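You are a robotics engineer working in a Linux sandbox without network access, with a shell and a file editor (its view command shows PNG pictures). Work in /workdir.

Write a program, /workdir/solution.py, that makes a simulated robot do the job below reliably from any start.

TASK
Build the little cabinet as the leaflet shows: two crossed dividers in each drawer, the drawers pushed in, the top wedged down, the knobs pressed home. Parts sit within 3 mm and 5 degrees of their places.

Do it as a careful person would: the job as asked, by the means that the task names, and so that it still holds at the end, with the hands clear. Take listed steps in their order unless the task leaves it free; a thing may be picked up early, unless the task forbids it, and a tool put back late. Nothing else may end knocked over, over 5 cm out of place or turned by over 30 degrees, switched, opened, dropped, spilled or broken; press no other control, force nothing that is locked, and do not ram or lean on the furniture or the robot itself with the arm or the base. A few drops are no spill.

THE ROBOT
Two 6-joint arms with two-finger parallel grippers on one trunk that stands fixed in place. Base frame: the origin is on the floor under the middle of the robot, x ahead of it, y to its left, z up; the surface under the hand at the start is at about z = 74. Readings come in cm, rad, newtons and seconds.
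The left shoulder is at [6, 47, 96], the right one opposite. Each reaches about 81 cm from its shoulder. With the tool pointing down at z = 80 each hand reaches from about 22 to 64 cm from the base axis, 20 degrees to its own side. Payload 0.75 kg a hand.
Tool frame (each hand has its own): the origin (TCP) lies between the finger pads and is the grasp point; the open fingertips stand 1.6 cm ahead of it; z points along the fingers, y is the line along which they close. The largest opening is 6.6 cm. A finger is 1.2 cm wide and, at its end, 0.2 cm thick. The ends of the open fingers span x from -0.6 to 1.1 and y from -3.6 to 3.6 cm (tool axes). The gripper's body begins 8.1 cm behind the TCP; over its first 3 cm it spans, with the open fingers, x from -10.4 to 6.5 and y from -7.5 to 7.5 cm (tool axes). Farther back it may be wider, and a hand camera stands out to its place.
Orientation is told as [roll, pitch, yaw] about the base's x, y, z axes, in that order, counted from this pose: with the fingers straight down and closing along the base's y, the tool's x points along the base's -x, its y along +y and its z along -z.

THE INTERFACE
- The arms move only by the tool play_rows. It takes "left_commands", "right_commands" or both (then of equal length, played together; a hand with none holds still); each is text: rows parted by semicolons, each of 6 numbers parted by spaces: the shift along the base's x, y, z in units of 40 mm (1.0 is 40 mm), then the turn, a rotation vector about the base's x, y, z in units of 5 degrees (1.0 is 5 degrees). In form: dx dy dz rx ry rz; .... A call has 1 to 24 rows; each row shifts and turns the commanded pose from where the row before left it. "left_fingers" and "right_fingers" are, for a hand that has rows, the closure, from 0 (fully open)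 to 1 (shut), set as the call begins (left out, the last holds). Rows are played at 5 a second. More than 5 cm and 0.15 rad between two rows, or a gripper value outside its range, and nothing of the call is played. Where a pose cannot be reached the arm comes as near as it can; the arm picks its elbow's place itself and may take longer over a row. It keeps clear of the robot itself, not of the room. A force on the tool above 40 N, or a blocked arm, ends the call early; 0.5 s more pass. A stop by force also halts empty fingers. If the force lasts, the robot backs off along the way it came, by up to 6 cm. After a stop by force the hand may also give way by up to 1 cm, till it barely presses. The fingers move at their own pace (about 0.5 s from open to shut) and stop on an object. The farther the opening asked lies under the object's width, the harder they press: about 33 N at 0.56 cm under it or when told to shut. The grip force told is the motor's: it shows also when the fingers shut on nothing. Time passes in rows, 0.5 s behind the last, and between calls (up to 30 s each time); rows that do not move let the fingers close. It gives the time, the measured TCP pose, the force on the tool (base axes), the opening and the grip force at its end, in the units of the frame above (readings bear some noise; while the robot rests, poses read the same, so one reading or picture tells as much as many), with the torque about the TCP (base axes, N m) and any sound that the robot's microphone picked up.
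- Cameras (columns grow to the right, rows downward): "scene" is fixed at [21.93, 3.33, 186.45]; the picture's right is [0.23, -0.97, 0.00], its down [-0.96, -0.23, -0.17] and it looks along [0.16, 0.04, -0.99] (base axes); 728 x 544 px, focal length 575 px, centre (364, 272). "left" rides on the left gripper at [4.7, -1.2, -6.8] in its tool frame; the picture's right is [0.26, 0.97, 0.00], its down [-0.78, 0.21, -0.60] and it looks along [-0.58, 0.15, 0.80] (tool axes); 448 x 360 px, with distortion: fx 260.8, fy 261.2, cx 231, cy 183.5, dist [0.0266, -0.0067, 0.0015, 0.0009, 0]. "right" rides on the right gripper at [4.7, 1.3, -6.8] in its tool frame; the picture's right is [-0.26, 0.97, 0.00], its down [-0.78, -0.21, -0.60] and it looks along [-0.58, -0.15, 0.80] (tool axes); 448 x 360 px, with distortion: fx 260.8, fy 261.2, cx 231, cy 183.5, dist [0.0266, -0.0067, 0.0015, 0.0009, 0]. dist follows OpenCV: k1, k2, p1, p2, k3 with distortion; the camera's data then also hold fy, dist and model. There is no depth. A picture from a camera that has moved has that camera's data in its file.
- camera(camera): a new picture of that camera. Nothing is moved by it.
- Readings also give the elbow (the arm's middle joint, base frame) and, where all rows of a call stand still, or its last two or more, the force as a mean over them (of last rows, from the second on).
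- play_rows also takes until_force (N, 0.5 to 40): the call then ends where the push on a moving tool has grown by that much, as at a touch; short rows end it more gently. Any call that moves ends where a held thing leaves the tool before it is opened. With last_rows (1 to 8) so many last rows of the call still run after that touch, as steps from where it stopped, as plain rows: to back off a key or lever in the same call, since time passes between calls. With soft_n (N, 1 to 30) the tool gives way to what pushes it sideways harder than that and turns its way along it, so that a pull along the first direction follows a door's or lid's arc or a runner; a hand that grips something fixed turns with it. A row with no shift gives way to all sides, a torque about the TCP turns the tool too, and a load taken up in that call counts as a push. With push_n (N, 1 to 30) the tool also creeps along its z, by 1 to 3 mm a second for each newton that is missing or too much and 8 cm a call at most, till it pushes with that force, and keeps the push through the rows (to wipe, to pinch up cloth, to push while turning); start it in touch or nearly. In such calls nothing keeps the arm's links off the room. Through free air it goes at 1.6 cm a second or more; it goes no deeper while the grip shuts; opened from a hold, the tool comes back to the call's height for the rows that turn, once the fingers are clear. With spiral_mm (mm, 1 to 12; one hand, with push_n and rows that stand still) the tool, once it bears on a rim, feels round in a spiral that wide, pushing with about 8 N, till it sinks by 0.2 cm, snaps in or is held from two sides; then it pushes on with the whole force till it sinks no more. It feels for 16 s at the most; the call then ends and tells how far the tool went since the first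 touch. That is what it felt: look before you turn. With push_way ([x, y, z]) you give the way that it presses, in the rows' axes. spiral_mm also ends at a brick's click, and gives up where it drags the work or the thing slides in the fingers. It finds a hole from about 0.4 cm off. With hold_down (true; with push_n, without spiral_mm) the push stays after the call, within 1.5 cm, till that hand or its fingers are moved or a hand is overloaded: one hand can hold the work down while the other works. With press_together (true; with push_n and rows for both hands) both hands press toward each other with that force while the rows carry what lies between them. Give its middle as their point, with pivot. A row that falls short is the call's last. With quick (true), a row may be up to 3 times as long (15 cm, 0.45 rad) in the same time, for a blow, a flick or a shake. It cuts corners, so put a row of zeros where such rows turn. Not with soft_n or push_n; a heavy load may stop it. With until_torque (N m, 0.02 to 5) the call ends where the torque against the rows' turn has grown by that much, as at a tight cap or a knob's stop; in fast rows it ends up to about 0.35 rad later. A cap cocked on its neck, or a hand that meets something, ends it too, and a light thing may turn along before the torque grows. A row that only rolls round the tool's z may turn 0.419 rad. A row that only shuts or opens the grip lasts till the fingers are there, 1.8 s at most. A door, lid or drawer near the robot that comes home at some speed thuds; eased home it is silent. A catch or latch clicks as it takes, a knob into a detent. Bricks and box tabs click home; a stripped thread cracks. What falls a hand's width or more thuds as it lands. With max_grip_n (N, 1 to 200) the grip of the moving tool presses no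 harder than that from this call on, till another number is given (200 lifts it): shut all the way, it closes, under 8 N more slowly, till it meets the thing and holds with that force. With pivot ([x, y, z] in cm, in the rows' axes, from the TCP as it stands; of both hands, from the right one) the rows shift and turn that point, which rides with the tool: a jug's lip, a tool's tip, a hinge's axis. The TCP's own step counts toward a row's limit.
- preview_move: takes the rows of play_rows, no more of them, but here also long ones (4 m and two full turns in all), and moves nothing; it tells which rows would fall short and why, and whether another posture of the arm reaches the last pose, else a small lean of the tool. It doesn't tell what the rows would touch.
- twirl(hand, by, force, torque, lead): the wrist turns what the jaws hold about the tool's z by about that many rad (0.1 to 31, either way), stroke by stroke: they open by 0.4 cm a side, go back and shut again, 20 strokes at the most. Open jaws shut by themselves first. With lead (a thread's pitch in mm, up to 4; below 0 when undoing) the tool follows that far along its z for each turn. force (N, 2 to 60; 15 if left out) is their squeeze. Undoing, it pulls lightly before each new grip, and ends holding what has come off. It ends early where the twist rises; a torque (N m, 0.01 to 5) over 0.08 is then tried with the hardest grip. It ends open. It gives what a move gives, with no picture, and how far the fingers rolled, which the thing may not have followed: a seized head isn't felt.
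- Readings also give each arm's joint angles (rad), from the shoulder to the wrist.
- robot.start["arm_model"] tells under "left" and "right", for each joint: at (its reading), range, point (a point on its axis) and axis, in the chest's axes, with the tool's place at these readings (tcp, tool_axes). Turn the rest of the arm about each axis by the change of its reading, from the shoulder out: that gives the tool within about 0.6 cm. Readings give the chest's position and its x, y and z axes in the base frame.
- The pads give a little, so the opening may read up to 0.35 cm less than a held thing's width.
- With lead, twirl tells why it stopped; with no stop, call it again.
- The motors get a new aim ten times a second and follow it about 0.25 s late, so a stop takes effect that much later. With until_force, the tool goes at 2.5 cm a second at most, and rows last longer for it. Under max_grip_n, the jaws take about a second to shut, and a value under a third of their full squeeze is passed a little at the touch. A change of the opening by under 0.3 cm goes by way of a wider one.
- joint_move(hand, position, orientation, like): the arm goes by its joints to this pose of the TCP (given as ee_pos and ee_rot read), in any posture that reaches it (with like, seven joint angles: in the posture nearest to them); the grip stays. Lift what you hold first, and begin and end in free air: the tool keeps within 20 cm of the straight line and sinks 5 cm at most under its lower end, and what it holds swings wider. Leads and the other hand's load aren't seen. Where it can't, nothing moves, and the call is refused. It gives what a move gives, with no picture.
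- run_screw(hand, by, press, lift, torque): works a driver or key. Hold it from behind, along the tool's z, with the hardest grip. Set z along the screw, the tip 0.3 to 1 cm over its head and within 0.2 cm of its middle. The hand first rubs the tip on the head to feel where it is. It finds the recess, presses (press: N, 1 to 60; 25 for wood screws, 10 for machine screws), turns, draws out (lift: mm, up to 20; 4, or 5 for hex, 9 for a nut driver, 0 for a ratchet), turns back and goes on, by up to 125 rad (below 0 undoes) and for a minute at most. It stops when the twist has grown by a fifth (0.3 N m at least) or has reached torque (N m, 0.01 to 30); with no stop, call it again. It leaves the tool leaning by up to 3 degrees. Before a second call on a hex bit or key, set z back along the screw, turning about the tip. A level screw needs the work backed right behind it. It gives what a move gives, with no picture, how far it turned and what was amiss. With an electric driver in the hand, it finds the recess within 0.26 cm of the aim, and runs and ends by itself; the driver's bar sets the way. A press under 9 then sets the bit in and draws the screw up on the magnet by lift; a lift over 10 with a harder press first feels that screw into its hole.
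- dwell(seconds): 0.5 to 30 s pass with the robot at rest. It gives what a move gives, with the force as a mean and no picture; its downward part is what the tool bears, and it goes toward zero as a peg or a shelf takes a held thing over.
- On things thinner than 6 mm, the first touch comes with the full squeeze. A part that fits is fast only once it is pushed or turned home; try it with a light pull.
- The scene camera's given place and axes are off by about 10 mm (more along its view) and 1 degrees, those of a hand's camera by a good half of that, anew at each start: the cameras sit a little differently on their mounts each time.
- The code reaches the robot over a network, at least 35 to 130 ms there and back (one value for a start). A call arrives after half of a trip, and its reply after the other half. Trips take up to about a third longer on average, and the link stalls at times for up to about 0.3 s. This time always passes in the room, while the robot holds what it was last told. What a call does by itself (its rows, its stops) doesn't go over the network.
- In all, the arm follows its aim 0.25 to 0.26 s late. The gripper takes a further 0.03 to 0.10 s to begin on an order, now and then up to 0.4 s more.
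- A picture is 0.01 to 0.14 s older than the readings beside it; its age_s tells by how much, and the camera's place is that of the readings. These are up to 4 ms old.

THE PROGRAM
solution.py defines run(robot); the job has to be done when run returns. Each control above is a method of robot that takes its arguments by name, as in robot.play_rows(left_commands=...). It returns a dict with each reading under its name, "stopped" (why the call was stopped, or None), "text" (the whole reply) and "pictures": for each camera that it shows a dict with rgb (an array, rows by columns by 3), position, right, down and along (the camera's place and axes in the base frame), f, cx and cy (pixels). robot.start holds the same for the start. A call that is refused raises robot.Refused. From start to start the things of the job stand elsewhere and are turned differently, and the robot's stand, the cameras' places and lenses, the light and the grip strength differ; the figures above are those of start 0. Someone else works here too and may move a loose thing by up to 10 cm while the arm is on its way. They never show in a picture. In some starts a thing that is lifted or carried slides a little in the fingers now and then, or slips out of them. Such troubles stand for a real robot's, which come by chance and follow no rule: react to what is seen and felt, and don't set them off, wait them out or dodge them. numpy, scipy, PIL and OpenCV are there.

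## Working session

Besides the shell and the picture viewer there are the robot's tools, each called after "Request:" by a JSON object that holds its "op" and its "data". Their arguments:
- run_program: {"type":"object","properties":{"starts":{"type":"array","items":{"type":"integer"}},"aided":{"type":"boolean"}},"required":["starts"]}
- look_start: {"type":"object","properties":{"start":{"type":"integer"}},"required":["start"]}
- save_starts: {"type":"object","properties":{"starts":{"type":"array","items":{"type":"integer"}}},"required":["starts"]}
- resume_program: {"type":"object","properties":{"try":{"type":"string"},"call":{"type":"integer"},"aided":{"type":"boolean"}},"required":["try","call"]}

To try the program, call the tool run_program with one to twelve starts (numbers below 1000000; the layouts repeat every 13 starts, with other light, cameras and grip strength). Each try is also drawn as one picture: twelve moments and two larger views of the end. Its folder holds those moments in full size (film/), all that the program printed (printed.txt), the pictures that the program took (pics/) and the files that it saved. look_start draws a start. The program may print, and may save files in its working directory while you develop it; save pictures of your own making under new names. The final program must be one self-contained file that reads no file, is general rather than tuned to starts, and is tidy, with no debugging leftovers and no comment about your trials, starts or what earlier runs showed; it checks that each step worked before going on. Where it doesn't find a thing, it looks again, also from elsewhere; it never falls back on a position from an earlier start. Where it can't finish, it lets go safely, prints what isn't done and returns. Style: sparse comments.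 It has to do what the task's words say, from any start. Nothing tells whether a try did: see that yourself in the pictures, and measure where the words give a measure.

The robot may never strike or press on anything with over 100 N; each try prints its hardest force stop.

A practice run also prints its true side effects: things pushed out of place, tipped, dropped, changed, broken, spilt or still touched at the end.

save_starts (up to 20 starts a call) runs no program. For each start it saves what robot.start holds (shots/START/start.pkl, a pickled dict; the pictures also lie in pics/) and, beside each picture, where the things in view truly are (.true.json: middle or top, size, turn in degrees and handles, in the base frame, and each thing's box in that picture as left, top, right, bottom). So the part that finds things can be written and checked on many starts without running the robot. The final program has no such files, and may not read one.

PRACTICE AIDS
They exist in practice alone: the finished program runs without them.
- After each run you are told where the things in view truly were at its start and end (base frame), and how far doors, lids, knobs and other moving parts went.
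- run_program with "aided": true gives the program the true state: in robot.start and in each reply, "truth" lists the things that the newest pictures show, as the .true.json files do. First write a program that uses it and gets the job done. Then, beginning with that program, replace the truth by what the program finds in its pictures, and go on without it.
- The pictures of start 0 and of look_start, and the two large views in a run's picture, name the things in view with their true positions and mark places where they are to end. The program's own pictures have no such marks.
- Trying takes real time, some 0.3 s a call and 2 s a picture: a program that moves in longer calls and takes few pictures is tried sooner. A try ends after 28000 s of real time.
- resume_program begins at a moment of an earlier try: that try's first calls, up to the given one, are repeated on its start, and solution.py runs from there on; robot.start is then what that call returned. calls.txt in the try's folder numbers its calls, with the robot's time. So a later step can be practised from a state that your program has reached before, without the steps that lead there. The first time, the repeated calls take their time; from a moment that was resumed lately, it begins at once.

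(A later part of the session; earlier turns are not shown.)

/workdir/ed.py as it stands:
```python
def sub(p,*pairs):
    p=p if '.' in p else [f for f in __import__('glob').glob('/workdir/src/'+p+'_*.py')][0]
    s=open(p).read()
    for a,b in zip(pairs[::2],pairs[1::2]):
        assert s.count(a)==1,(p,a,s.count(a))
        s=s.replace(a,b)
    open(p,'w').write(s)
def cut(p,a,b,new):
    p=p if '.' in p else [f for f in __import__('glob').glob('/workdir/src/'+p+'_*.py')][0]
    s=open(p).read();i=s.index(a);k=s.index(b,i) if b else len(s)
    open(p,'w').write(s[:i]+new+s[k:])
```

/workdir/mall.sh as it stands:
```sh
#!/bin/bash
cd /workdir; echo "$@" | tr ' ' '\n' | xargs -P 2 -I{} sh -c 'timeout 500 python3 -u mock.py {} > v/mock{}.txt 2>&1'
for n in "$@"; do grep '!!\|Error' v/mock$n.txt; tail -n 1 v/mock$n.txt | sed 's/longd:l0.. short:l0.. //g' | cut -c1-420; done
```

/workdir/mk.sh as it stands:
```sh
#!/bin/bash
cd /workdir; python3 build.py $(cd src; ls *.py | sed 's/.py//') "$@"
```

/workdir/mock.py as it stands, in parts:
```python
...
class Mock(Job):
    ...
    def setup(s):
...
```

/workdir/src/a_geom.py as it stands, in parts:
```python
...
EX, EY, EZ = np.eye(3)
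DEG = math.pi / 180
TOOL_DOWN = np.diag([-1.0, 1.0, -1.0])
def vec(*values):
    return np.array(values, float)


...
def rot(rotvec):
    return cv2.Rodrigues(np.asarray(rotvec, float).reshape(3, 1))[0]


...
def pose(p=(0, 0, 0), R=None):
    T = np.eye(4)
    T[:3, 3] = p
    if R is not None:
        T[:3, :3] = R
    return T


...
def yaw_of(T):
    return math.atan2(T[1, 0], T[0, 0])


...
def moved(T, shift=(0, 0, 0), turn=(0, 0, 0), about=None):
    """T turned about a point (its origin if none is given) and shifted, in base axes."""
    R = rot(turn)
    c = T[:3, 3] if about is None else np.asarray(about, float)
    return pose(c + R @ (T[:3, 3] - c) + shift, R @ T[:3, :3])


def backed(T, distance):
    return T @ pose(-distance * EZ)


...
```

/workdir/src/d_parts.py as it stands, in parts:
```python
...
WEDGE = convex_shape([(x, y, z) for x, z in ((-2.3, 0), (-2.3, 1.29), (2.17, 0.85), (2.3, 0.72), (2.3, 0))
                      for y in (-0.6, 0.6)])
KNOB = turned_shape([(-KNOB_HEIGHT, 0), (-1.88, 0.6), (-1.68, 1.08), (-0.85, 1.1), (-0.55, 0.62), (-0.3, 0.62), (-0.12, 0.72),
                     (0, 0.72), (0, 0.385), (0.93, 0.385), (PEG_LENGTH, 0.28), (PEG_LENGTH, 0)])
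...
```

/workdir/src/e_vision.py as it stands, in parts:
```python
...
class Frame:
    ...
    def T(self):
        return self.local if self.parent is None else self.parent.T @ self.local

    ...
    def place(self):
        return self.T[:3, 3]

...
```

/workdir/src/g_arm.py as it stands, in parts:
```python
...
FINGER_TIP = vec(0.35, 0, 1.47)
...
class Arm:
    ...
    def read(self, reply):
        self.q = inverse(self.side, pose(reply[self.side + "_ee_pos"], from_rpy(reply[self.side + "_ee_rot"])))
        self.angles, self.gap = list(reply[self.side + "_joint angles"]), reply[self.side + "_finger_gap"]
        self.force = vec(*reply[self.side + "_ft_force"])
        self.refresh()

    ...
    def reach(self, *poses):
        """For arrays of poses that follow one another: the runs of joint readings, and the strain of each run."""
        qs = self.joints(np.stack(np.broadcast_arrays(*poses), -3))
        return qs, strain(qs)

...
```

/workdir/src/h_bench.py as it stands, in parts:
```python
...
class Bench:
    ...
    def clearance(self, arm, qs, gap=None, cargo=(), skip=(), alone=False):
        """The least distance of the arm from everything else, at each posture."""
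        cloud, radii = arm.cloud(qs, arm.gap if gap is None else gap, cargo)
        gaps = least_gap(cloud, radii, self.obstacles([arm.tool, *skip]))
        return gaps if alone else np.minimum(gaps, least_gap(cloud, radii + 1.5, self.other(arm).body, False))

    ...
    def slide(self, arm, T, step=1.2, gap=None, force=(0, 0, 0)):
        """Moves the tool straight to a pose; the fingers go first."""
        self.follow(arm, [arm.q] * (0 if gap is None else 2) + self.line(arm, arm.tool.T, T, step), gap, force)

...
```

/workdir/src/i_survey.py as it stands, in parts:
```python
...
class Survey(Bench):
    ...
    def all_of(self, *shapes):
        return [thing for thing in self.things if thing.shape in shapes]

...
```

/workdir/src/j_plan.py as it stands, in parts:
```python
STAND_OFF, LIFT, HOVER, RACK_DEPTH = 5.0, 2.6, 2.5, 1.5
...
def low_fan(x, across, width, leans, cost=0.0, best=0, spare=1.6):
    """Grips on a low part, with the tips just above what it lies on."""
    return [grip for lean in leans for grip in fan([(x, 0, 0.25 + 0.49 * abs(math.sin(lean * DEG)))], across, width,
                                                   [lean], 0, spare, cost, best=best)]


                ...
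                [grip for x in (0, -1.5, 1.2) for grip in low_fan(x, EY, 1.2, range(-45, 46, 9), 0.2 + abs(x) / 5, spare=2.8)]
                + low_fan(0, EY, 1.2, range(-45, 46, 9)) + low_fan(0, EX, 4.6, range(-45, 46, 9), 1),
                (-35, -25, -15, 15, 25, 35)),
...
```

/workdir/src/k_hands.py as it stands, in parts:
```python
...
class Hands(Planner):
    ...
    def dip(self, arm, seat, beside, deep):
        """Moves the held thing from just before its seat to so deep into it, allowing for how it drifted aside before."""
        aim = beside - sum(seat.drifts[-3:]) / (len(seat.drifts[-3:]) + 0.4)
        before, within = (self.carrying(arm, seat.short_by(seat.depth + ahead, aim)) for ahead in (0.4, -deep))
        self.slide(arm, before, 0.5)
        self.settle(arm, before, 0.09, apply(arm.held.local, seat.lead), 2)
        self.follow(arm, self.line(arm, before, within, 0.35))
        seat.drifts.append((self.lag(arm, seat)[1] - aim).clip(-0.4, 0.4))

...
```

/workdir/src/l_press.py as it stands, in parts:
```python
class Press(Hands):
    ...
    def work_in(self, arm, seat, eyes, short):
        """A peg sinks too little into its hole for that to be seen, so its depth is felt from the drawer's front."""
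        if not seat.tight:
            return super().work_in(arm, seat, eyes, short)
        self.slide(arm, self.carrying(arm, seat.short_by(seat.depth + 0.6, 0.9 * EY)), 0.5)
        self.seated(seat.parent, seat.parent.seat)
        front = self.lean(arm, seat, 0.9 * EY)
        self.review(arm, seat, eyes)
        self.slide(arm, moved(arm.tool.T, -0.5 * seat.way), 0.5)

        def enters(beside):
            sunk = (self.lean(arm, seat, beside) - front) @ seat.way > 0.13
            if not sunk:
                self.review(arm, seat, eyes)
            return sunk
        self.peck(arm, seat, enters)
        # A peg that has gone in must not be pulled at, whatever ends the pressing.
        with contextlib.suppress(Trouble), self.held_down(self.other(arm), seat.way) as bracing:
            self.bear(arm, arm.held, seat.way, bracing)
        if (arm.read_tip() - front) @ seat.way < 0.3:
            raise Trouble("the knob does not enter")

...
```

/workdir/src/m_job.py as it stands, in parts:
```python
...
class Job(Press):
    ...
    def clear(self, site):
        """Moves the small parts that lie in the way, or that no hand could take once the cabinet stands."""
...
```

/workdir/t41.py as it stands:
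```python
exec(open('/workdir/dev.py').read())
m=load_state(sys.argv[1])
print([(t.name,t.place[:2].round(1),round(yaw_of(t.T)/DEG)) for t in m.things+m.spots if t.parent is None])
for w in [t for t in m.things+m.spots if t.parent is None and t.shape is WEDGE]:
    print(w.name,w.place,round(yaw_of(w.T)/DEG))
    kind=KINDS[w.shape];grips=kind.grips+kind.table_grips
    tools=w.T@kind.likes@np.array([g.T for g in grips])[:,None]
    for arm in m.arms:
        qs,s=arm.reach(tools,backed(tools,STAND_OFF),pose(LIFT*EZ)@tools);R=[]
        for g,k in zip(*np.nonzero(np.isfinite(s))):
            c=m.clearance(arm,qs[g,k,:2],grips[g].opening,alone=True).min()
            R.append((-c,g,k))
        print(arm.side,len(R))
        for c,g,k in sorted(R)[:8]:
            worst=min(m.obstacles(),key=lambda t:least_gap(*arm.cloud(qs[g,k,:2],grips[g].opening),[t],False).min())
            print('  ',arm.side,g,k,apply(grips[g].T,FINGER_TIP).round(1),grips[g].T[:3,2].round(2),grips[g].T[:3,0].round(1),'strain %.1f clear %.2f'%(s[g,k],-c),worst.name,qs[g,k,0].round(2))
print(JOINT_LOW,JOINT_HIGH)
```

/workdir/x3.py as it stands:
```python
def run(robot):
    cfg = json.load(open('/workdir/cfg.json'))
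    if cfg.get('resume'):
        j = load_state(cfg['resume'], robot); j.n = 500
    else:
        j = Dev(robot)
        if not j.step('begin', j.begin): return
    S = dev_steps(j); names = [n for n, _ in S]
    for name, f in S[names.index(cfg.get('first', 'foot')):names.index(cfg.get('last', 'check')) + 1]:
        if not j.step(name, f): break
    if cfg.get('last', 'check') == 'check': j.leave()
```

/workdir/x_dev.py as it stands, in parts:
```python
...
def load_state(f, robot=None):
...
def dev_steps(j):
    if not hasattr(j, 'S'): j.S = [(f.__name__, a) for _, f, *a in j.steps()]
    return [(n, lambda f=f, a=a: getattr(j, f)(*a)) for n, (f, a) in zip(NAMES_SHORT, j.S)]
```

```bash
cd /workdir; cat src/e_vision.py; sed -n 1,141p src/c_shape.py | grep -n 'def \|class \|"""'
```

```text
DIRECTIONS = 12


def spread(shift, turn):
    """Covariance of a pose from the deviations of its shift and turn, in its own axes."""
    return np.diag(np.concatenate([np.broadcast_to(shift, 3), np.broadcast_to(turn, 3)]) ** 2 + 1e-8)


def spread_about(T, shift, turn):
    """The same, with the deviations told at the pose T within the frame."""
    carry = np.kron(np.eye(2), T[:3, :3])
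    carry[:3, 3:] = skew(T[:3, 3]) @ T[:3, :3]
    return carry @ spread(shift, turn) @ carry.T


class Frame:
    """A pose that rides on its parent, with the shape that stands there, if any."""

    def __init__(self, local, parent=None, shape=None, name=""):
        self.local, self.parent, self.shape, self.name, self.seat = local, parent, shape, name, None

    @property
    def T(self):
        return self.local if self.parent is None else self.parent.T @ self.local

    @property
    def place(self):
        return self.T[:3, 3]

    def put(self, T, parent=None):
        self.local, self.parent = T if parent is None else inv(parent.T) @ T, parent

    @property
    def root(self):
        return self if self.parent is None else self.parent.root

    def rides_on(self, other):
        return self is other or (self.parent is not None and self.parent.rides_on(other))

    def nudge(self, twist):
        self.local = self.local @ pose(twist[:3], rot(twist[3:]))

    def twist_to(self, local):
        step = inv(self.local) @ local
        return np.concatenate([step[:3, 3], rotvec(step[:3, :3])])


def given_pose(picture):
    u, _, v = np.linalg.svd(np.array([picture["right"], picture["down"], picture["along"]], float).T)
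    return pose(picture["position"], u @ v)


def edge_maps(image):
    """For each direction, how much of an edge runs that way through each pixel."""
    gx, gy = (cv2.Sobel(image, cv2.CV_32F, *order) / 8 for order in ((1, 0), (0, 1)))
    xx, xy, yy = (cv2.GaussianBlur(cv2.transform(a * b, np.ones((1, 3))), (0, 0), 0.8)
                  for a, b in ((gx, gx), (gx, gy), (gy, gy)))
    maps = []
    for k in range(DIRECTIONS):
        c, s = math.cos(k * math.pi / DIRECTIONS), math.sin(k * math.pi / DIRECTIONS)
        across = np.maximum(xx * (s * s) - xy * (2 * s * c) + yy * (c * c), 0)
        edge = np.maximum(np.sqrt(across) - 1.5 * np.sqrt(np.maximum(xx + yy - across, 0)), 0) ** 2
        maps.append((255 * edge / (edge + 36)).astype(np.uint8))
    return maps


def widened(maps, blur):
    kernel = np.ones((2 * blur - 1,) * 2, np.uint8)
    return np.array([cv2.GaussianBlur(cv2.dilate(m, kernel), (0, 0), 0.6 * blur) for m in maps])


def direction_index(rise, run):
    return np.round(np.arctan2(rise, run) * DIRECTIONS / math.pi).astype(int) % DIRECTIONS


class View:
    """A picture, the frame of its camera, and the robot's own parts that stand in the way."""

    def __init__(self, picture, frame, blockers=()):
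        self.frame, self.blockers = frame, list(blockers)
        self.rgb = np.asarray(picture["rgb"])
        self.focal = vec(picture["f"], picture.get("fy") or picture["f"])
        self.centre = vec(picture["cx"], picture["cy"])
        self.dist = np.zeros(5) if picture.get("dist") is None else np.array(picture["dist"], float)
        self.size = vec(*self.rgb.shape[1::-1])
        self.image = cv2.GaussianBlur(self.rgb.astype(np.float32), (0, 0), 0.7)
        self.image *= 110 / max(50.0, float(np.percentile(self.image, 65)))
        self._maps = {}

    def lens(self, points):
        depth = np.maximum(points[..., 2], 0.1)
        x, y = points[..., 0] / depth, points[..., 1] / depth
        k1, k2, p1, p2, k3 = self.dist
        r2 = np.minimum(x * x + y * y, 2.0)
        gain = 1 + r2 * (k1 + r2 * (k2 + r2 * k3))
        return np.stack([x * gain + 2 * p1 * x * y + p2 * (r2 + 2 * x * x),
                         y * gain + p1 * (r2 + 2 * y * y) + 2 * p2 * x * y], -1) * self.focal + self.centre

    def project(self, points):
        return self.lens(apply(inv(self.frame.T), points))

    def rays(self, pixels):
        K = np.array([[self.focal[0], 0, self.centre[0]], [0, self.focal[1], self.centre[1]], [0, 0, 1]])
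        plain = cv2.undistortPoints(np.asarray(pixels, float).reshape(-1, 1, 2), K, self.dist).reshape(-1, 2)
        return np.column_stack([plain, np.ones(len(plain))]) @ self.frame.T[:3, :3].T

    def on_level(self, pixels, z):
        eye, rays = self.frame.place, self.rays(pixels)
        return eye + rays * ((z - eye[2]) / np.minimum(rays[:, 2], -1e-3))[:, None]

    def sees(self, points, things, margin=0.12):
        T = self.frame.T
        local = apply(inv(T), points)
        pixels = self.lens(local)
        seen = (local[:, 2] > 3.3) & np.all((pixels > 3) & (pixels < self.size - 4), 1)
        for group, grow in ((self.blockers, margin), (things, -0.006)):
            for thing in group:
                if seen.any():
                    back = inv(thing.T)
                    seen[seen] = ~thing.shape.hides(apply(back, T[:3, 3]), apply(back, points[seen]), grow)
        return seen

    def maps(self, blur):
        if blur not in self._maps:
            if 0 not in self._maps:
                self._maps[0] = edge_maps(self.image)
            self._maps[blur] = widened(self._maps[0], blur)
        return self._maps[blur]

    def crossings(self, pixels, along, reach, keep=3):
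        """Offsets and strengths of the strongest picture edges across each sample."""
        across = along[:, ::-1] * (-1, 1)
        steps = np.arange(-reach - 1, reach + 1.01, 0.5)
        profile = 0
        for k in (-1.5, 0, 1.5):
            grid = (pixels[:, None] + across[:, None] * steps[:, None] + along[:, None] * k).astype(np.float32)
            profile = profile + cv2.remap(self.image, grid[..., 0], grid[..., 1], cv2.INTER_LINEAR,
                                          borderMode=cv2.BORDER_REPLICATE) / 3
        slope = np.linalg.norm(profile[:, 2:] - profile[:, :-2], axis=2)
        before, here, after = slope[:, :-2], slope[:, 1:-1], slope[:, 2:]
        peaks = np.where((here >= after) & (here > before), here, 0)
        offsets = steps[2:-2] + 0.25 * (before - after) / np.minimum(before - 2 * here + after, -1e-6)
        best = np.argsort(-peaks, 1)[:, :keep]
        strength = np.take_along_axis(peaks, best, 1)
        return np.where(strength > 0, np.take_along_axis(offsets, best, 1), 99), strength


class Outline:
    """Samples of the things' edges in one view, and how they move with the free frames."""

    def __init__(self, view, shown, things, free=(), step=5.0):
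        self.view, self.shown = view, list(shown)
        T = view.frame.T
        points, ways, owner = [np.zeros((0, 3))], [np.zeros((0, 3))], [np.zeros(0, int)]
        for k, thing in enumerate(self.shown):
            M = thing.T
            p, w = thing.shape.samples(apply(inv(M), T[:3, 3]), step / view.focal[0])
            points.append(apply(M, p)), ways.append(w @ M[:3, :3].T), owner.append(np.full(len(p), k))
        points, ways, owner = np.concatenate(points), np.concatenate(ways), np.concatenate(owner)
        seen = view.sees(points, things)
        points, ways, self.owner = points[seen], ways[seen], owner[seen]
        self.points, self.pixels = points, view.project(points)
        slopes = np.stack([view.project(points + 0.001 * axis) - self.pixels for axis in np.eye(3)], -1) / 0.001
        along = np.einsum("nij,nj->ni", slopes, ways)
        self.along = along / np.maximum(np.linalg.norm(along, axis=1, keepdims=True), 1e-9)
        self.motion = np.zeros((len(points), 2, 6 * len(free)))
        for k, frame in enumerate(free):
            sense = np.array([t.rides_on(frame) for t in self.shown], float)[self.owner] - view.frame.rides_on(frame)
            M = frame.T
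            turning = np.cross(M[:3, :3].T, (points - M[:3, 3])[:, None]).transpose(0, 2, 1)
            self.motion[:, :, 6 * k:6 * k + 6] = sense[:, None, None] * np.concatenate(
                [slopes @ M[:3, :3], slopes @ turning], 2)
        self.across = np.einsum("ni,nij->nj", self.along[:, ::-1] * (-1, 1), self.motion)

    def merit(self, twists, blur):
        """Summed edge evidence for each of many twists."""
        maps = self.view.maps(blur)
        way = direction_index(self.along[:, 1], self.along[:, 0])
        u = (twists @ self.motion[:, 0].T + self.pixels[:, 0] + 0.5).astype(int).clip(0, maps.shape[2] - 1)
        v = (twists @ self.motion[:, 1].T + self.pixels[:, 1] + 0.5).astype(int).clip(0, maps.shape[1] - 1)
        return maps[way, v, u].sum(1) / 255


class Fit:
    """Moves the free frames, within their joint prior, till the shown things' edges match the views."""

    def __init__(self, views, shown, things, free, prior, step=5.0):
        self.views, self.shown, self.things, self.step = views, list(shown), list(things), step
        self.free, self.prior = list(free), prior
        self.origin = self.state()
        self.weight = np.linalg.inv(self.prior)
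        self.covariance, self.support, self.score = self.prior, {}, 0.0

    def outlines(self, step):
        found = [Outline(view, self.shown, self.things, self.free, step) for view in self.views]
        return [o for o in found if len(o.pixels)]

    def pull(self):
        return np.concatenate([frame.twist_to(local) for frame, local in zip(self.free, self.origin)])

    def state(self):
        return [frame.local for frame in self.free]

    def restore(self, state=None):
        for frame, local in zip(self.free, state or self.origin):
            frame.local = local

    def step_by(self, twist):
        for k, frame in enumerate(self.free):
            frame.nudge(twist[6 * k:6 * k + 6])

    def refine(self, reaches=(5, 3, 2)):
        for reach in reaches:
            outlines = self.outlines(self.step)
            if not outlines:
                self.support, self.score = {}, 0.0
                return self
            found = [o.view.crossings(o.pixels, o.along, reach) for o in outlines]
            offsets, strength = (np.concatenate(part) for part in zip(*found))
            trust = np.clip((strength - 1.5) / 9, 0, 1) * (0.3 + 0.7 * strength / (strength[:, :1] + 1e-6))
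            J = np.concatenate([o.across for o in outlines])
            pull, twist, rows = self.pull(), np.zeros(J.shape[1]), np.arange(len(J))
            for scale in np.geomspace(0.7 * reach, max(0.5, 0.2 * reach), 6):
                weights = trust / (1 + ((offsets - (J @ twist)[:, None]) / scale) ** 2) ** 2
                pick = weights.argmax(1)
                w = 0.5 * weights[rows, pick]
                H = J.T @ (J * w[:, None]) + self.weight
                twist = np.linalg.solve(H, J.T @ (w * offsets[rows, pick]) + self.weight @ pull)
            self.step_by(twist)
        self.covariance = np.linalg.inv(H)
        hit = (np.clip((strength - 1.5) / 5, 0, 1) * np.exp(-0.5 * ((offsets - (J @ twist)[:, None]) / 0.7) ** 2)).max(1)
        owner = np.concatenate([o.owner for o in outlines])
        self.support = {t: (float(hit[owner == k].mean()), int(np.sum(owner == k)))
                        for k, t in enumerate(self.shown) if np.any(owner == k)}
        pull = self.pull()
        self.score = float(np.sum(hit - 0.25) - 0.5 * pull @ self.weight @ pull)
        return self

    def doubt(self):
        """By how many pixels the edges of the least certain thing may be off."""
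        worst = 0.0
        for o in self.outlines(2 * self.step):
            variance = np.sum((o.across @ self.prior) * o.across, 1)
            worst = max(worst, np.max(np.bincount(o.owner, variance) / np.maximum(np.bincount(o.owner), 1)))
        return math.sqrt(worst)

    def guesses(self, count, tries):
        """Twists, drawn from the prior and bred, under which many edges match."""
        outlines = self.outlines(1.7 * self.step)
        if not outlines:
            return []
        J = np.concatenate([o.across for o in outlines])
        root = np.linalg.cholesky(self.prior)
        seen = J @ root
        doubt = math.sqrt(np.mean(np.sum(seen ** 2, 1)))
        gains, axes = np.linalg.eigh(seen.T @ seen / len(J))
        gains = np.sqrt(np.maximum(gains, 1e-12))
        rng = np.random.default_rng(0)
        flock = rng.normal(size=(tries, len(root))) * (gains > 0.3) * 1.3
        for blur in [b for b in (6, 4) if b < doubt] + [2, 1]:
            for _ in range(2):
                merit = sum(o.merit(flock @ (root @ axes).T, blur) for o in outlines) - 0.3 * np.sum(flock ** 2, 1)
                leaders, order = [], np.argsort(-merit)
                while len(order) and len(leaders) < 24:
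                    leaders.append(flock[order[0]])
                    order = order[np.linalg.norm((flock[order] - leaders[-1]) * gains, axis=1) > blur + 0.5]
                noise = np.minimum(0.5 * blur / gains, 0.5) * (gains > 0.3)
                flock = np.concatenate([leaders, np.repeat(leaders, 40, 0) + rng.normal(
                    size=(40 * len(leaders), len(root))) * noise])
        return [root @ axes @ leader for leader in leaders[:count]]

    def search(self, count=3, tries=2500):
        start, results = self.state(), []
        for twist in [np.zeros(len(self.prior))] + self.guesses(count, tries):
            self.restore(start)
            self.step_by(twist)
            self.refine((4, 2))
            results.append((self.score, self.state()))
        self.restore(max(results, key=lambda result: result[0])[1])
        return self.refine((3, 2))

    def matches(self):
        """For each thing that shows well enough, the share of its edges that were found; for one on the table, together
        with all that it bears."""
        found = {}
        for thing in self.things:
            members = [entry for other, entry in self.support.items() if other is thing or other.root is thing]
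            total = sum(count for _, count in members)
            if total >= (25 if thing.parent is None and thing.shape.radius > 5 else 8):
                found[thing] = sum(share * count for share, count in members) / total
        return found

    def overall(self, least=12):
        total = sum(count for _, count in self.support.values())
        return sum(share * count for share, count in self.support.values()) / total if total >= least else 0.0
1:def box_corners(xs, ys, zs):
5:class Shape:
6:    """A rigid part: the edges that a camera can see, and the convex pieces that it fills."""
8:    def __init__(self, solids=(), cuts=(), lines=(), pieces=(), bevel=0.0):
25:    def _carve(self, solids, cuts):
62:    def samples(self, eye, step):
63:        """Points and directions along the edges that face the eye, about `step` rad apart as seen from it."""
77:    def hides(self, eye, points, margin=-0.006):
78:        """Which points lie behind or within the shape, grown by the margin."""
93:    def distance(self, points):
94:        """A lower bound of each point's distance; negative within."""
97:    def skin(self, step):
98:        """Points spread over the surface."""
113:def convex_shape(points):
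122:def turned_shape(profile, count=20):
123:    """A body turned about x, seen by its outline, from the (x, radius) corners of its profile as x rises."""
129:    def at(i, k):
132:    def normal(i, k):
```

```bash
cd /workdir; cat > e6.py <<'E'
from ed import *
sub('k', '''        aim = beside - sum(seat.drifts[-3:]) / (len(seat.drifts[-3:]) + 0.4)
''', '''        drift = np.mean(seat.drifts[-3:] or [0], 0)
        aim = beside - drift ** 3 / (drift ** 2 + 0.1 ** 2)
''')
sub('l', '''        self.slide(arm, moved(arm.tool.T, -0.5 * seat.way), 0.5)
''', '''        self.slide(arm, moved(arm.tool.T, -0.5 * seat.way), 0.5)
        seat.drifts.clear()
''')
sub('j', 'low_fan(0, EX, 4.6, range(-45, 46, 9), 1)', 'low_fan(0, EX, 4.6, range(-45, 46, 9), 7)')
E
python3 e6.py; ./mk.sh x_dev.py x3.py; time ./mall.sh 2 4 6 12; grep -h 'push top' v/mock12.txt v/mock6.txt | cut -c1-150
```

```text
2710 lines
2 site [44.  7.] 0 sim 914 cpu 71 wedge:l3.0 foot:l1.2 lefts:l1.8 right:r0.7 back:r2.2 back:l1.1 longd:l1.2 short:l1.1 drawe:l2.9 pushd:l1.0 drawe:l1.6 pushd:l0.7 drawe:l0.5 top:r1.0 wedge:l2.0 wedge:r14.3 wedge:r1.7 knob:r2.9 pusht:l3.9 F:r16.7 pushk:l1.2 pusht:r5.4 F:l23.3 knob:r2.5 pusht:l7.0 F:r15.4 pushk:l1.0 pusht:r5.9 F:l23.3 knob:r2.0 pusht:l4.5 F:r16.5 pushk:l1.0 pusht:r5.9 F:l23.3
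4 site [42.  8.] 0 sim 876 cpu 57 wedge:l7.5 foot:l1.2 lefts:l1.8 right:r0.6 back:r2.2 back:l0.7 longd:l1.0 short:l0.9 drawe:l2.9 pushd:l2.0 drawe:l1.6 pushd:l0.9 drawe:l0.5 top:r0.9 wedge:l1.6 wedge:r1.9 knob:r3.0 pusht:l4.0 F:r16.4 pushk:l1.2 pusht:r4.9 F:l23.9 knob:r2.6 pusht:l0.7 F:r16.0 pushk:l1.0 pusht:r5.6 F:l23.9 knob:r2.5 pusht:l4.3 F:r15.9 pushk:l0.9 pusht:r5.9 F:l23.9
6 site [45.  2.] 10 sim 887 cpu 71 foot:l1.4 lefts:r1.4 right:r0.6 back:r2.2 back:l1.6 longd:l1.1 short:l1.1 drawe:l3.3 pushd:l0.9 drawe:l2.0 pushd:l0.8 drawe:l1.6 drawe:r0.6 top:r0.9 wedge:r1.8 wedge:l1.8 wedge:r9.5 wedge:r1.7 knob:r1.6 pusht:l5.2 F:r22.5 knob:r1.2 pusht:l6.5 F:r22.0 knob:r1.0 pusht:l4.7 F:r22.5
12 site [42. 12.] -10 sim 919 cpu 74 foot:l1.4 lefts:l2.4 right:r1.0 back:r2.3 back:l0.6 drawe:l0.7 longd:l1.5 short:l1.3 drawe:l2.9 pushd:l2.0 drawe:l1.5 pushd:l0.8 drawe:l0.6 top:r1.9 wedge:r2.5 wedge:l1.7 wedge:r2.1 knob:r0.6 knob:l2.5 pusht:r8.3 F:l33.1 knob:r3.7 pusht:l3.0 F:r12.8 pushk:l1.2 pusht:r7.3 F:l33.1 knob:r3.1 pusht:l1.9 F:r12.9 pushk:l0.8 pusht:r6.9 F:l33.1
    push top right cost 8.31 lean 45 short 0.0 tip [-3.9 -3.2  1.5] z [-0.4  0.6 -0.7] x [ 0.4 -0.6 -0.7]
    push top left cost 2.96 lean 30 short 0.0 tip [-3.9  3.1  1.4] z [-0.3 -0.4 -0.9] x [ 0.4  0.7 -0.5]
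    push top right cost 7.28 lean 45 short 0.0 tip [-3.9 -3.2  1.5] z [ 0.   0.7 -0.7] x [ 0.7 -0.5 -0.5]
    push top left cost 1.87 lean 45 short 0.0 tip [-3.9  3.2  1.5] z [-0.  -0.7 -0.7] x [ 0.7  0.5 -0.5]
    push top right cost 6.94 lean 45 short 0.0 tip [-3.9 -3.2  1.5] z [-0.4  0.6 -0.7] x [ 0.4 -0.6 -0.7]
    push top left cost 5.18 lean 30 short 0.0 tip [-4.2  3.5  1.4] z [-0.4 -0.2 -0.9] x [-0.9  0.3  0.4]
    push top left cost 6.47 lean 45 short 0.0 tip [-3.9  3.2  1.5] z [-0.4 -0.6 -0.7] x [ 0.4  0.6 -0.7]
    push top left cost 4.67 lean 45 short 0.0 tip [-3.9  3.2  1.5] z [-0.4 -0.6 -0.7] x [ 0.4  0.6 -0.7]
real	2m25.671s
user	4m28.717s
sys	0m3.396s
```

```bash
cd /workdir; grep -B1 -A3 'wedge right cost 9.5\|wedge right cost 14\|wedge left cost 7' v/mock6.txt v/mock2.txt v/mock4.txt | cut -c1-170; python3 t41.py runs/036_start6/k184.pkl | cut -c1-200
```

```text
v/mock6.txt-   wedge1 cpu 3.8 sim 76
v/mock6.txt:     wedge right cost 9.53 lean 27 short 0.0 tip [-1.5  0.   0.5] z [ 0.5  0.  -0.9] x [-0.9  0.  -0.5]
v/mock6.txt-     wedge right cost 1.72 lean 18 short 0.0 tip [-1.5  0.   0.4] z [ 0.3  0.  -1. ] x [ 1.  -0.   0.3]
v/mock6.txt-   wedge-1 cpu 4.1 sim 71
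v/mock6.txt-     knob right cost 1.56 lean 35 short 0.0 tip [-0.9  0.  -0.3] z [ 0.8  0.  -0.6] x [-0.6  0.  -0.8]
--
v/mock2.txt-   wedge1 cpu 1.7 sim 38
v/mock2.txt:     wedge right cost 14.33 lean 18 short 0.0 tip [0.  0.  0.4] z [ 0.  -0.3 -1. ] x [ 0.  -1.   0.3]
v/mock2.txt-     wedge right cost 1.65 lean 27 short 0.0 tip [-1.5  0.   0.5] z [ 0.5  0.  -0.9] x [ 0.9 -0.   0.5]
v/mock2.txt-   wedge-1 cpu 7.8 sim 66
v/mock2.txt-     knob right cost 2.92 lean 35 short 0.0 tip [-0.9  0.1 -0.3] z [ 0.8  0.1 -0.6] x [-0.6  0.2 -0.8]
--
v/mock4.txt:     wedge left cost 7.45 lean 27 short 0.0 tip [1.2 0.  0.5] z [-0.5  0.  -0.9] x [-0.9  0.   0.5]
v/mock4.txt-     foot left cost 1.23 lean 0 short 0.0 tip [ 0.   8.8 -1.3] z [ 0.  0. -1.] x [-1.  0.  0.]
v/mock4.txt-   foot cpu 17.7 sim 38
v/mock4.txt-     left side left cost 1.79 lean 60 short 0.0 tip [ 0.  -0.9 14.4] z [ 0.  -0.9 -0.5] x [ 0.  -0.5  0.9]
[('foot', array([46.2, -0. ]), 1), ('panel rack', array([ 46.8, -17.8]), 0), ('divider rack', array([37.3, 39.7]), 0), ('block', array([ 31.9, -34.9]), 0), ('wedge', array([ 26. , -43.8]), 66), ('knob
wedge [ 25.95 -43.81  74.  ] 66
left 0
right 688
   right 44 6 [-1.5  0.   0.6] [ 0.71  0.   -0.71] [-0.7  0.  -0.7] strain 0.4 clear 0.25 wedge [-0.55  0.5   2.4   0.67  0.93 -2.88]
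   right 131 2 [0.  0.  0.6] [ 0.    0.71 -0.71] [ 0.  -0.7 -0.7] strain 0.4 clear 0.25 knob [-0.29  0.55  2.25  0.41  1.06 -2.88]
   right 22 6 [0.  0.  0.6] [ 0.71  0.   -0.71] [-0.7  0.  -0.7] strain 0.4 clear 0.25 wedge [-0.51  0.49  2.44  0.72  0.91 -2.89]
   right 131 1 [0.  0.  0.6] [ 0.    0.71 -0.71] [ 0.  -0.7 -0.7] strain 0.4 clear 0.25 wedge [-0.36  0.53  2.31  0.5   1.01 -2.87]
   right 129 0 [0.  0.  0.5] [ 0.    0.59 -0.81] [ 0.  -0.8 -0.6] strain 0.5 clear 0.25 knob [-0.07  0.48  2.26  0.21  0.99 -2.93]
   right 46 6 [-1.5  0.   0.5] [ 0.59  0.   -0.81] [-0.8  0.  -0.6] strain 0.2 clear 0.25 wedge [-0.47  0.4   2.48  0.66  0.79 -2.8 ]
   right 19 4 [-1.5  0.   0.5] [-0.59  0.   -0.81] [ 0.8  0.  -0.6] strain 0.7 clear 0.25 wedge [ 0.59  0.4   2.49 -0.67  0.8   2.95]
   right 24 6 [0.  0.  0.5] [ 0.59  0.   -0.81] [-0.8  0.  -0.6] strain 0.3 clear 0.25 wedge [-0.42  0.39  2.51  0.72  0.77 -2.81]
[-1.9  -1.6   0.52 -2.9   0.16 -3.  ] [1.9  1.17 2.9  2.9  2.1  3.  ]
```

```bash
cd /workdir; cat > t42.py <<'E'
exec(open('/workdir/mock.py').read().split("if __name__")[0])
Mock.verbose=False
def explore(m,w):
    print(w.place[:2].round(1),round(yaw_of(w.T)/DEG))
    rng=np.random.default_rng(0);P=[];Ts=[]
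    for _ in range(60000):
        x,lean,roll,sk,fl=rng.uniform(-1.9,1.5),rng.uniform(-60,60),rng.uniform(-25,25),rng.uniform(-45,45),rng.choice([0,1])
        R=rot(EZ*sk*DEG)@rot(EX*roll*DEG)@rot(EY*lean*DEG)@TOOL_DOWN@rot(EZ*math.pi*fl)
        op=1.2/math.cos(sk*DEG)+abs(math.tan(sk*DEG))+1.2
        low=min((R@vec(a,b*(op/2+0.18),0))[2] for a in(-.49,.49) for b in(-1,1))
        P.append((x,lean,roll,sk,fl,op,0.2-low));Ts.append(w.T@pose(vec(x,0,0.2-low)-R@FINGER_TIP,R))
    P=np.array(P);Ts=np.array(Ts)
    for arm in m.arms:
        qs,s=arm.reach(Ts,backed(Ts,4),pose(LIFT*EZ)@Ts);ok=np.nonzero(np.isfinite(s)&(P[:,6]<0.85))[0]
        ok=ok[np.argsort(np.abs(P[ok,3])+np.abs(P[ok,2]))][:1500];n=0
        for k in ok:
            c=m.clearance(arm,qs[k,:2],P[k,5],alone=True).min()
            if c>0.15:
                print('   ',arm.side,P[k].round(1),'strain %.1f clear %.2f'%(s[k],c));n+=1
                if n==5:break
        print('  ',arm.side,len(ok),n)
for f in('runs/036_start5/k195.pkl','runs/036_start6/k184.pkl'):
    m=load_state(f);m.spots=[s for s in m.spots if s.shape is KNOB]
    explore(m,[t for t in m.things if t.shape is WEDGE and t.parent is None][0])
for n,stop in((2,'wedge-1'),(4,'foot')):
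    m=Mock(n);m.setup()
    for name,f in dev_steps(m):
        if name==stop:break
        f()
    for w in m.all_of(WEDGE):
        if w.parent is None: explore(m,w)
    print([(t.name,t.place[:2].round(1),round(yaw_of(t.T)/DEG)) for t in m.things if t.parent is None])
E
timeout 550 python3 t42.py
```

```text
[63.4 -4. ] 0
   left 0 0
    right [ -1.7 -34.7  13.6  19.6   0.    2.8   0.8] strain 1.1 clear 0.20
    right [ -1.9 -36.9   1.2  37.5   0.    3.5   0.5] strain 1.2 clear 0.20
    right [ -1.9 -36.7   8.7  35.1   0.    3.4   0.8] strain 1.1 clear 0.20
    right [ -1.7 -38.1   7.5  36.6   0.    3.4   0.7] strain 1.1 clear 0.19
    right [ -1.8 -37.   -6.9  38.5   0.    3.5   0.7] strain 1.2 clear 0.20
   right 686 5
[ 26.  -43.8] 66
   left 0 0
    right [-1.2 32.1 -0.1 -0.1  0.   2.4  0.5] strain 0.0 clear 0.20
    right [ 1.2 11.6 -0.3  0.3  0.   2.4  0.3] strain 0.1 clear 0.20
    right [ 1.4 10.  -0.4  0.3  0.   2.4  0.3] strain 0.1 clear 0.20
    right [ 1.  19.1 -0.2 -0.5  0.   2.4  0.4] strain 0.1 clear 0.20
    right [-0.1 32.3 -0.7 -0.1  0.   2.4  0.5] strain 0.0 clear 0.20
   right 1500 5
[ 62.3 -24.1] -163
   left 0 0
    right [-1.2 32.1 -0.1 -0.1  0.   2.4  0.5] strain 0.7 clear 0.20
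    right [ 1.5 51.7  0.3 -0.   1.   2.4  0.6] strain 1.1 clear 0.20
    right [-1.7 35.4 -0.4 -0.1  0.   2.4  0.5] strain 0.7 clear 0.20
    right [ 1.  19.1 -0.2 -0.5  0.   2.4  0.4] strain 1.1 clear 0.20
    right [-0.1 32.3 -0.7 -0.1  0.   2.4  0.5] strain 0.8 clear 0.20
   right 1500 5
[('block', array([ 36.3, -30. ]), 0), ('panel rack', array([ 51.3, -13.5]), 0), ('foot', array([44.,  7.]), 0), ('wedge', array([ 62.3, -24.1]), -163), ('knob', array([ 45. , -23.5]), 0), ('knob', array([ 59.5, -33. ]), 0), ('knob', array([ 51.2, -41.8]), 0), ('divider rack', array([41.8, 44. ]), 0)]
[56.9  3.7] -173
    left [ 1.1 35.3  2.8 -0.1  1.   2.4  0.6] strain 1.0 clear 0.20
    left [ 1.2 36.3  0.4 -3.5  1.   2.5  0.5] strain 0.9 clear 0.20
    left [ 1.4 29.7  3.1 -1.1  0.   2.4  0.5] strain 1.0 clear 0.20
    left [ 0.5 36.5  4.1  0.8  1.   2.4  0.6] strain 1.0 clear 0.20
    left [ 0.5 38.1  2.1 -2.8  1.   2.5  0.6] strain 0.9 clear 0.20
   left 1500 5
   right 521 0
[ 65.7 -19.2] 50
   left 0 0
    right [ -1.9 -51.6  -2.4  10.4   0.    2.6   0.6] strain 0.2 clear 0.20
   right 1500 1
[('block', array([ 36.3, -30. ]), 0), ('panel rack', array([ 51.3, -13.5]), 0), ('foot', array([42.3,  7.9]), 153), ('top', array([ 34.1, -15. ]), 0), ('drawer', array([31.7, 29.1]), -6), ('drawer', array([45. , 27.7]), 1), ('drawer', array([58.2, 27.5]), 0), ('wedge', array([56.9,  3.7]), -173), ('wedge', array([ 65.7, -19.2]), 50), ('knob', array([ 47.9, -33. ]), 0), ('knob', array([ 72., -30.]), 0), ('knob', array([ 35., -37.]), 0), ('divider rack', array([41.8, 44. ]), 0)]
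```

```bash
cd /workdir; sed -n 1,112p src/c_shape.py; cat x4.py; cat show.py; grep -n 'left the tool\|SLIPPED' runs/03*/log.txt | cut -c1-200
```

```text
def box_corners(xs, ys, zs):
    return np.array(list(itertools.product(xs, ys, zs)), float)


class Shape:
    """A rigid part: the edges that a camera can see, and the convex pieces that it fills."""

    def __init__(self, solids=(), cuts=(), lines=(), pieces=(), bevel=0.0):
        self.edges, self.pieces, self.bevel = list(lines), [np.array(p, float) for p in pieces], bevel
        if len(solids):
            self._carve(np.array(solids, float).reshape(-1, 3, 2), np.array(cuts, float).reshape(-1, 3, 2))
        self.ends = np.array([e[:2] for e in self.edges], float).reshape(-1, 2, 3)
        self.normals = np.array([e[2:4] for e in self.edges], float).reshape(-1, 2, 3)
        self.convex = np.array([e[4] for e in self.edges], bool)
        self.ends -= bevel * (self.normals.sum(1) * self.convex[:, None])[:, None]
        self.smooth = np.array([len(e) > 5 for e in self.edges], bool)
        faces = [np.unique(np.round(ConvexHull(p).equations, 5), axis=0) for p in self.pieces]
        most = max(len(f) for f in faces)
        self.faces = np.array([np.resize(f, (most, 4)) for f in faces])
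        self.corners = np.concatenate(self.pieces)
        self.low, self.high = self.corners.min(0), self.corners.max(0)
        self.middle, self.radius = (self.low + self.high) / 2, norm(self.high - self.low) / 2
        self._skins = {}

    def _carve(self, solids, cuts):
        solids, cuts = np.sort(solids, 2), np.sort(cuts, 2)
        planes = [np.unique(np.round(np.concatenate([solids, cuts])[:, a], 6)) for a in range(3)]
        mid = np.stack(np.meshgrid(*[(p[1:] + p[:-1]) / 2 for p in planes], indexing="ij"), -1)
        full = np.zeros(mid.shape[:3], bool)
        for boxes, state in ((solids, True), (cuts, False)):
            for box in boxes:
                full[np.all((mid > box[:, 0]) & (mid < box[:, 1]), -1)] = state
        for a, b, c in ((0, 1, 2), (1, 2, 0), (2, 0, 1)):
            grid = np.pad(full.transpose(a, b, c), ((0, 0), (1, 1), (1, 1)))
            for j, k in itertools.product(range(len(planes[b])), range(len(planes[c]))):
                around = [tuple(cells.ravel()) for cells in grid[:, j:j + 2, k:k + 2]]
                first = 0
                for cells, run in itertools.groupby(around):
                    last = first + len(list(run))
                    if sum(cells) in (1, 3):
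                        convex = sum(cells) == 1
                        odd = cells.index(convex)
                        ends = np.zeros((2, 3))
                        ends[:, a], ends[:, b], ends[:, c] = planes[a][[first, last]], planes[b][j], planes[c][k]
                        out = 1 if convex else -1
                        self.edges.append((*ends, np.eye(3)[b] * out * (1 - 2 * (odd // 2)),
                                           np.eye(3)[c] * out * (1 - 2 * (odd % 2)), convex))
                    first = last
        left = full.copy()
        while left.any():
            low = np.argwhere(left)[0]
            high = low + 1
            for a in range(3):
                while high[a] < full.shape[a]:
                    high[a] += 1
                    if not full[tuple(map(slice, low, high))].all():
                        high[a] -= 1
                        break
            left[tuple(map(slice, low, high))] = False
            self.pieces.append(box_corners(*[(planes[a][low[a]], planes[a][high[a]]) for a in range(3)]))

    def samples(self, eye, step):
        """Points and directions along the edges that face the eye, about `step` rad apart as seen from it."""
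        facing = np.einsum("eij,ej->ei", self.normals, eye - self.ends[:, 0]) > 0
        shown = np.where(self.convex, facing.any(1), facing.all(1)) & ~(self.smooth & facing.all(1))
        a, b = self.ends[shown, 0], self.ends[shown, 1]
        ra, rb = np.linalg.norm(a - eye, axis=1), np.linalg.norm(b - eye, axis=1)
        angle = np.arccos(np.clip(np.sum((a - eye) * (b - eye), 1) / (ra * rb), -1, 1))
        total = np.floor(np.cumsum(angle / step) + 0.5).astype(int)
        count = np.diff(total, prepend=0)
        which = np.repeat(np.arange(len(a)), count)
        share = (np.arange(len(which)) - (total - count)[which] + 0.5) / count[which]
        share = share * ra[which] / (share * ra[which] + (1 - share) * rb[which])
        way = (b - a)[which]
        return a[which] + way * share[:, None], way / np.linalg.norm(way, axis=1, keepdims=True)

    def hides(self, eye, points, margin=-0.006):
        """Which points lie behind or within the shape, grown by the margin."""
        ray = points - eye
        length = np.linalg.norm(ray, axis=1)
        ahead = np.clip(ray @ (self.middle - eye) / length, 0, length)
        near = np.linalg.norm(eye + ray * (ahead / length)[:, None] - self.middle, axis=1) < self.radius + 1
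        hidden = np.zeros(len(points), bool)
        if near.any():
            outside = (self.faces[..., :3] @ eye + self.faces[..., 3] + self.bevel - margin)[..., None]
            rate = self.faces[..., :3] @ ray[near].T
            cross = -outside / np.where(np.abs(rate) < 1e-9, 1e-9, rate)
            enter = np.where(rate <= -1e-9, cross, -np.inf).max(1)
            leave = np.where(rate > -1e-9, cross, np.inf).min(1)
            hidden[near] = np.any((enter < leave) & (leave > 0) & (enter < 1 - 0.04 / length[near]), 0)
        return hidden

    def distance(self, points):
        """A lower bound of each point's distance; negative within."""
        return (self.faces[..., :3] @ points.T + self.faces[..., 3:]).max(1).min(0)

    def skin(self, step):
        """Points spread over the surface."""
        if step not in self._skins:
            points = []
            for piece in self.pieces:
                for a, b, c in piece[ConvexHull(piece).simplices]:
                    n = max(1, math.ceil(1.5 * max(norm(a - b), norm(b - c), norm(a - c)) / step))
                    i, j = np.nonzero(np.add.outer(np.arange(n + 1), np.arange(n + 1)) <= n)
                    points.append((np.outer(i, a) + np.outer(j, b) + np.outer(n - i - j, c)) / n)
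            points = np.concatenate([self.corners] + points)
            points = points[self.distance(points) > -0.01]
            cells = np.unique(np.round(points / step), axis=0, return_index=True)[1]
            self._skins[step] = np.concatenate([self.corners[ConvexHull(self.corners).vertices], points[cells]])
        return self._skins[step]


def run(robot):
    cfg = json.load(open('/workdir/cfg.json'))
    j = load_state(cfg['resume'], robot); j.n = 500
    if cfg.get('learn'):
        Job.learn(j, j.views); j.take(robot.start)
        for a in j.arms: a.aim = forward(a.side, a.command(a.q, 0))[0]
    exec(cfg['code'], dict(globals(), j=j, robot=robot))
import sys,cv2,numpy as np,glob
d=sys.argv[1];cols=int(sys.argv[2]);ims=[]
for n in sys.argv[3:]:
    fs=sorted(glob.glob(f'{d}/o{int(n):03d}*.jpg')) if n.isdigit() else sorted(glob.glob(f'{d}/{n}'))
    for f in fs: ims.append(cv2.resize(cv2.imread(f),(627,504)))
while len(ims)%cols: ims.append(ims[0]*0)
cv2.imwrite('/workdir/v/a.png',np.vstack([np.hstack(ims[i:i+cols]) for i in range(0,len(ims),cols)]))
runs/036_start0/log.txt:33:   !! 59 stopped in row 1 (left hand): the held thing left the tool; the commanded pose is now the measured one []
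runs/036_start0/log.txt:34:  157 c59   RECOVER True a move failed: stopped in row 1 (left hand): the held thing left the tool; the commanded pose is now the measured one [0.0, 6.6]
runs/036_start0/log.txt:165:   !! 297 stopped in row 11 (left hand): the held thing left the tool; the commanded pose is now the measured one []
runs/036_start0/log.txt:166:  504 c297  RECOVER False a move failed: stopped in row 11 (left hand): the held thing left the tool; the commanded pose is now the measured one [0.0, 6.6]
runs/036_start1/log.txt:203:  532 c344  SLIPPED OUT drawer 0.0
runs/036_start1/log.txt:204:   !! 345 stopped in row 1 (left hand): the held thing left the tool; the commanded pose is now the measured one []
runs/036_start1/log.txt:205:  532 c345  RECOVER False a move failed: stopped in row 1 (left hand): the held thing left the tool; the commanded pose is now the measured one [0.0, 6.61]
```

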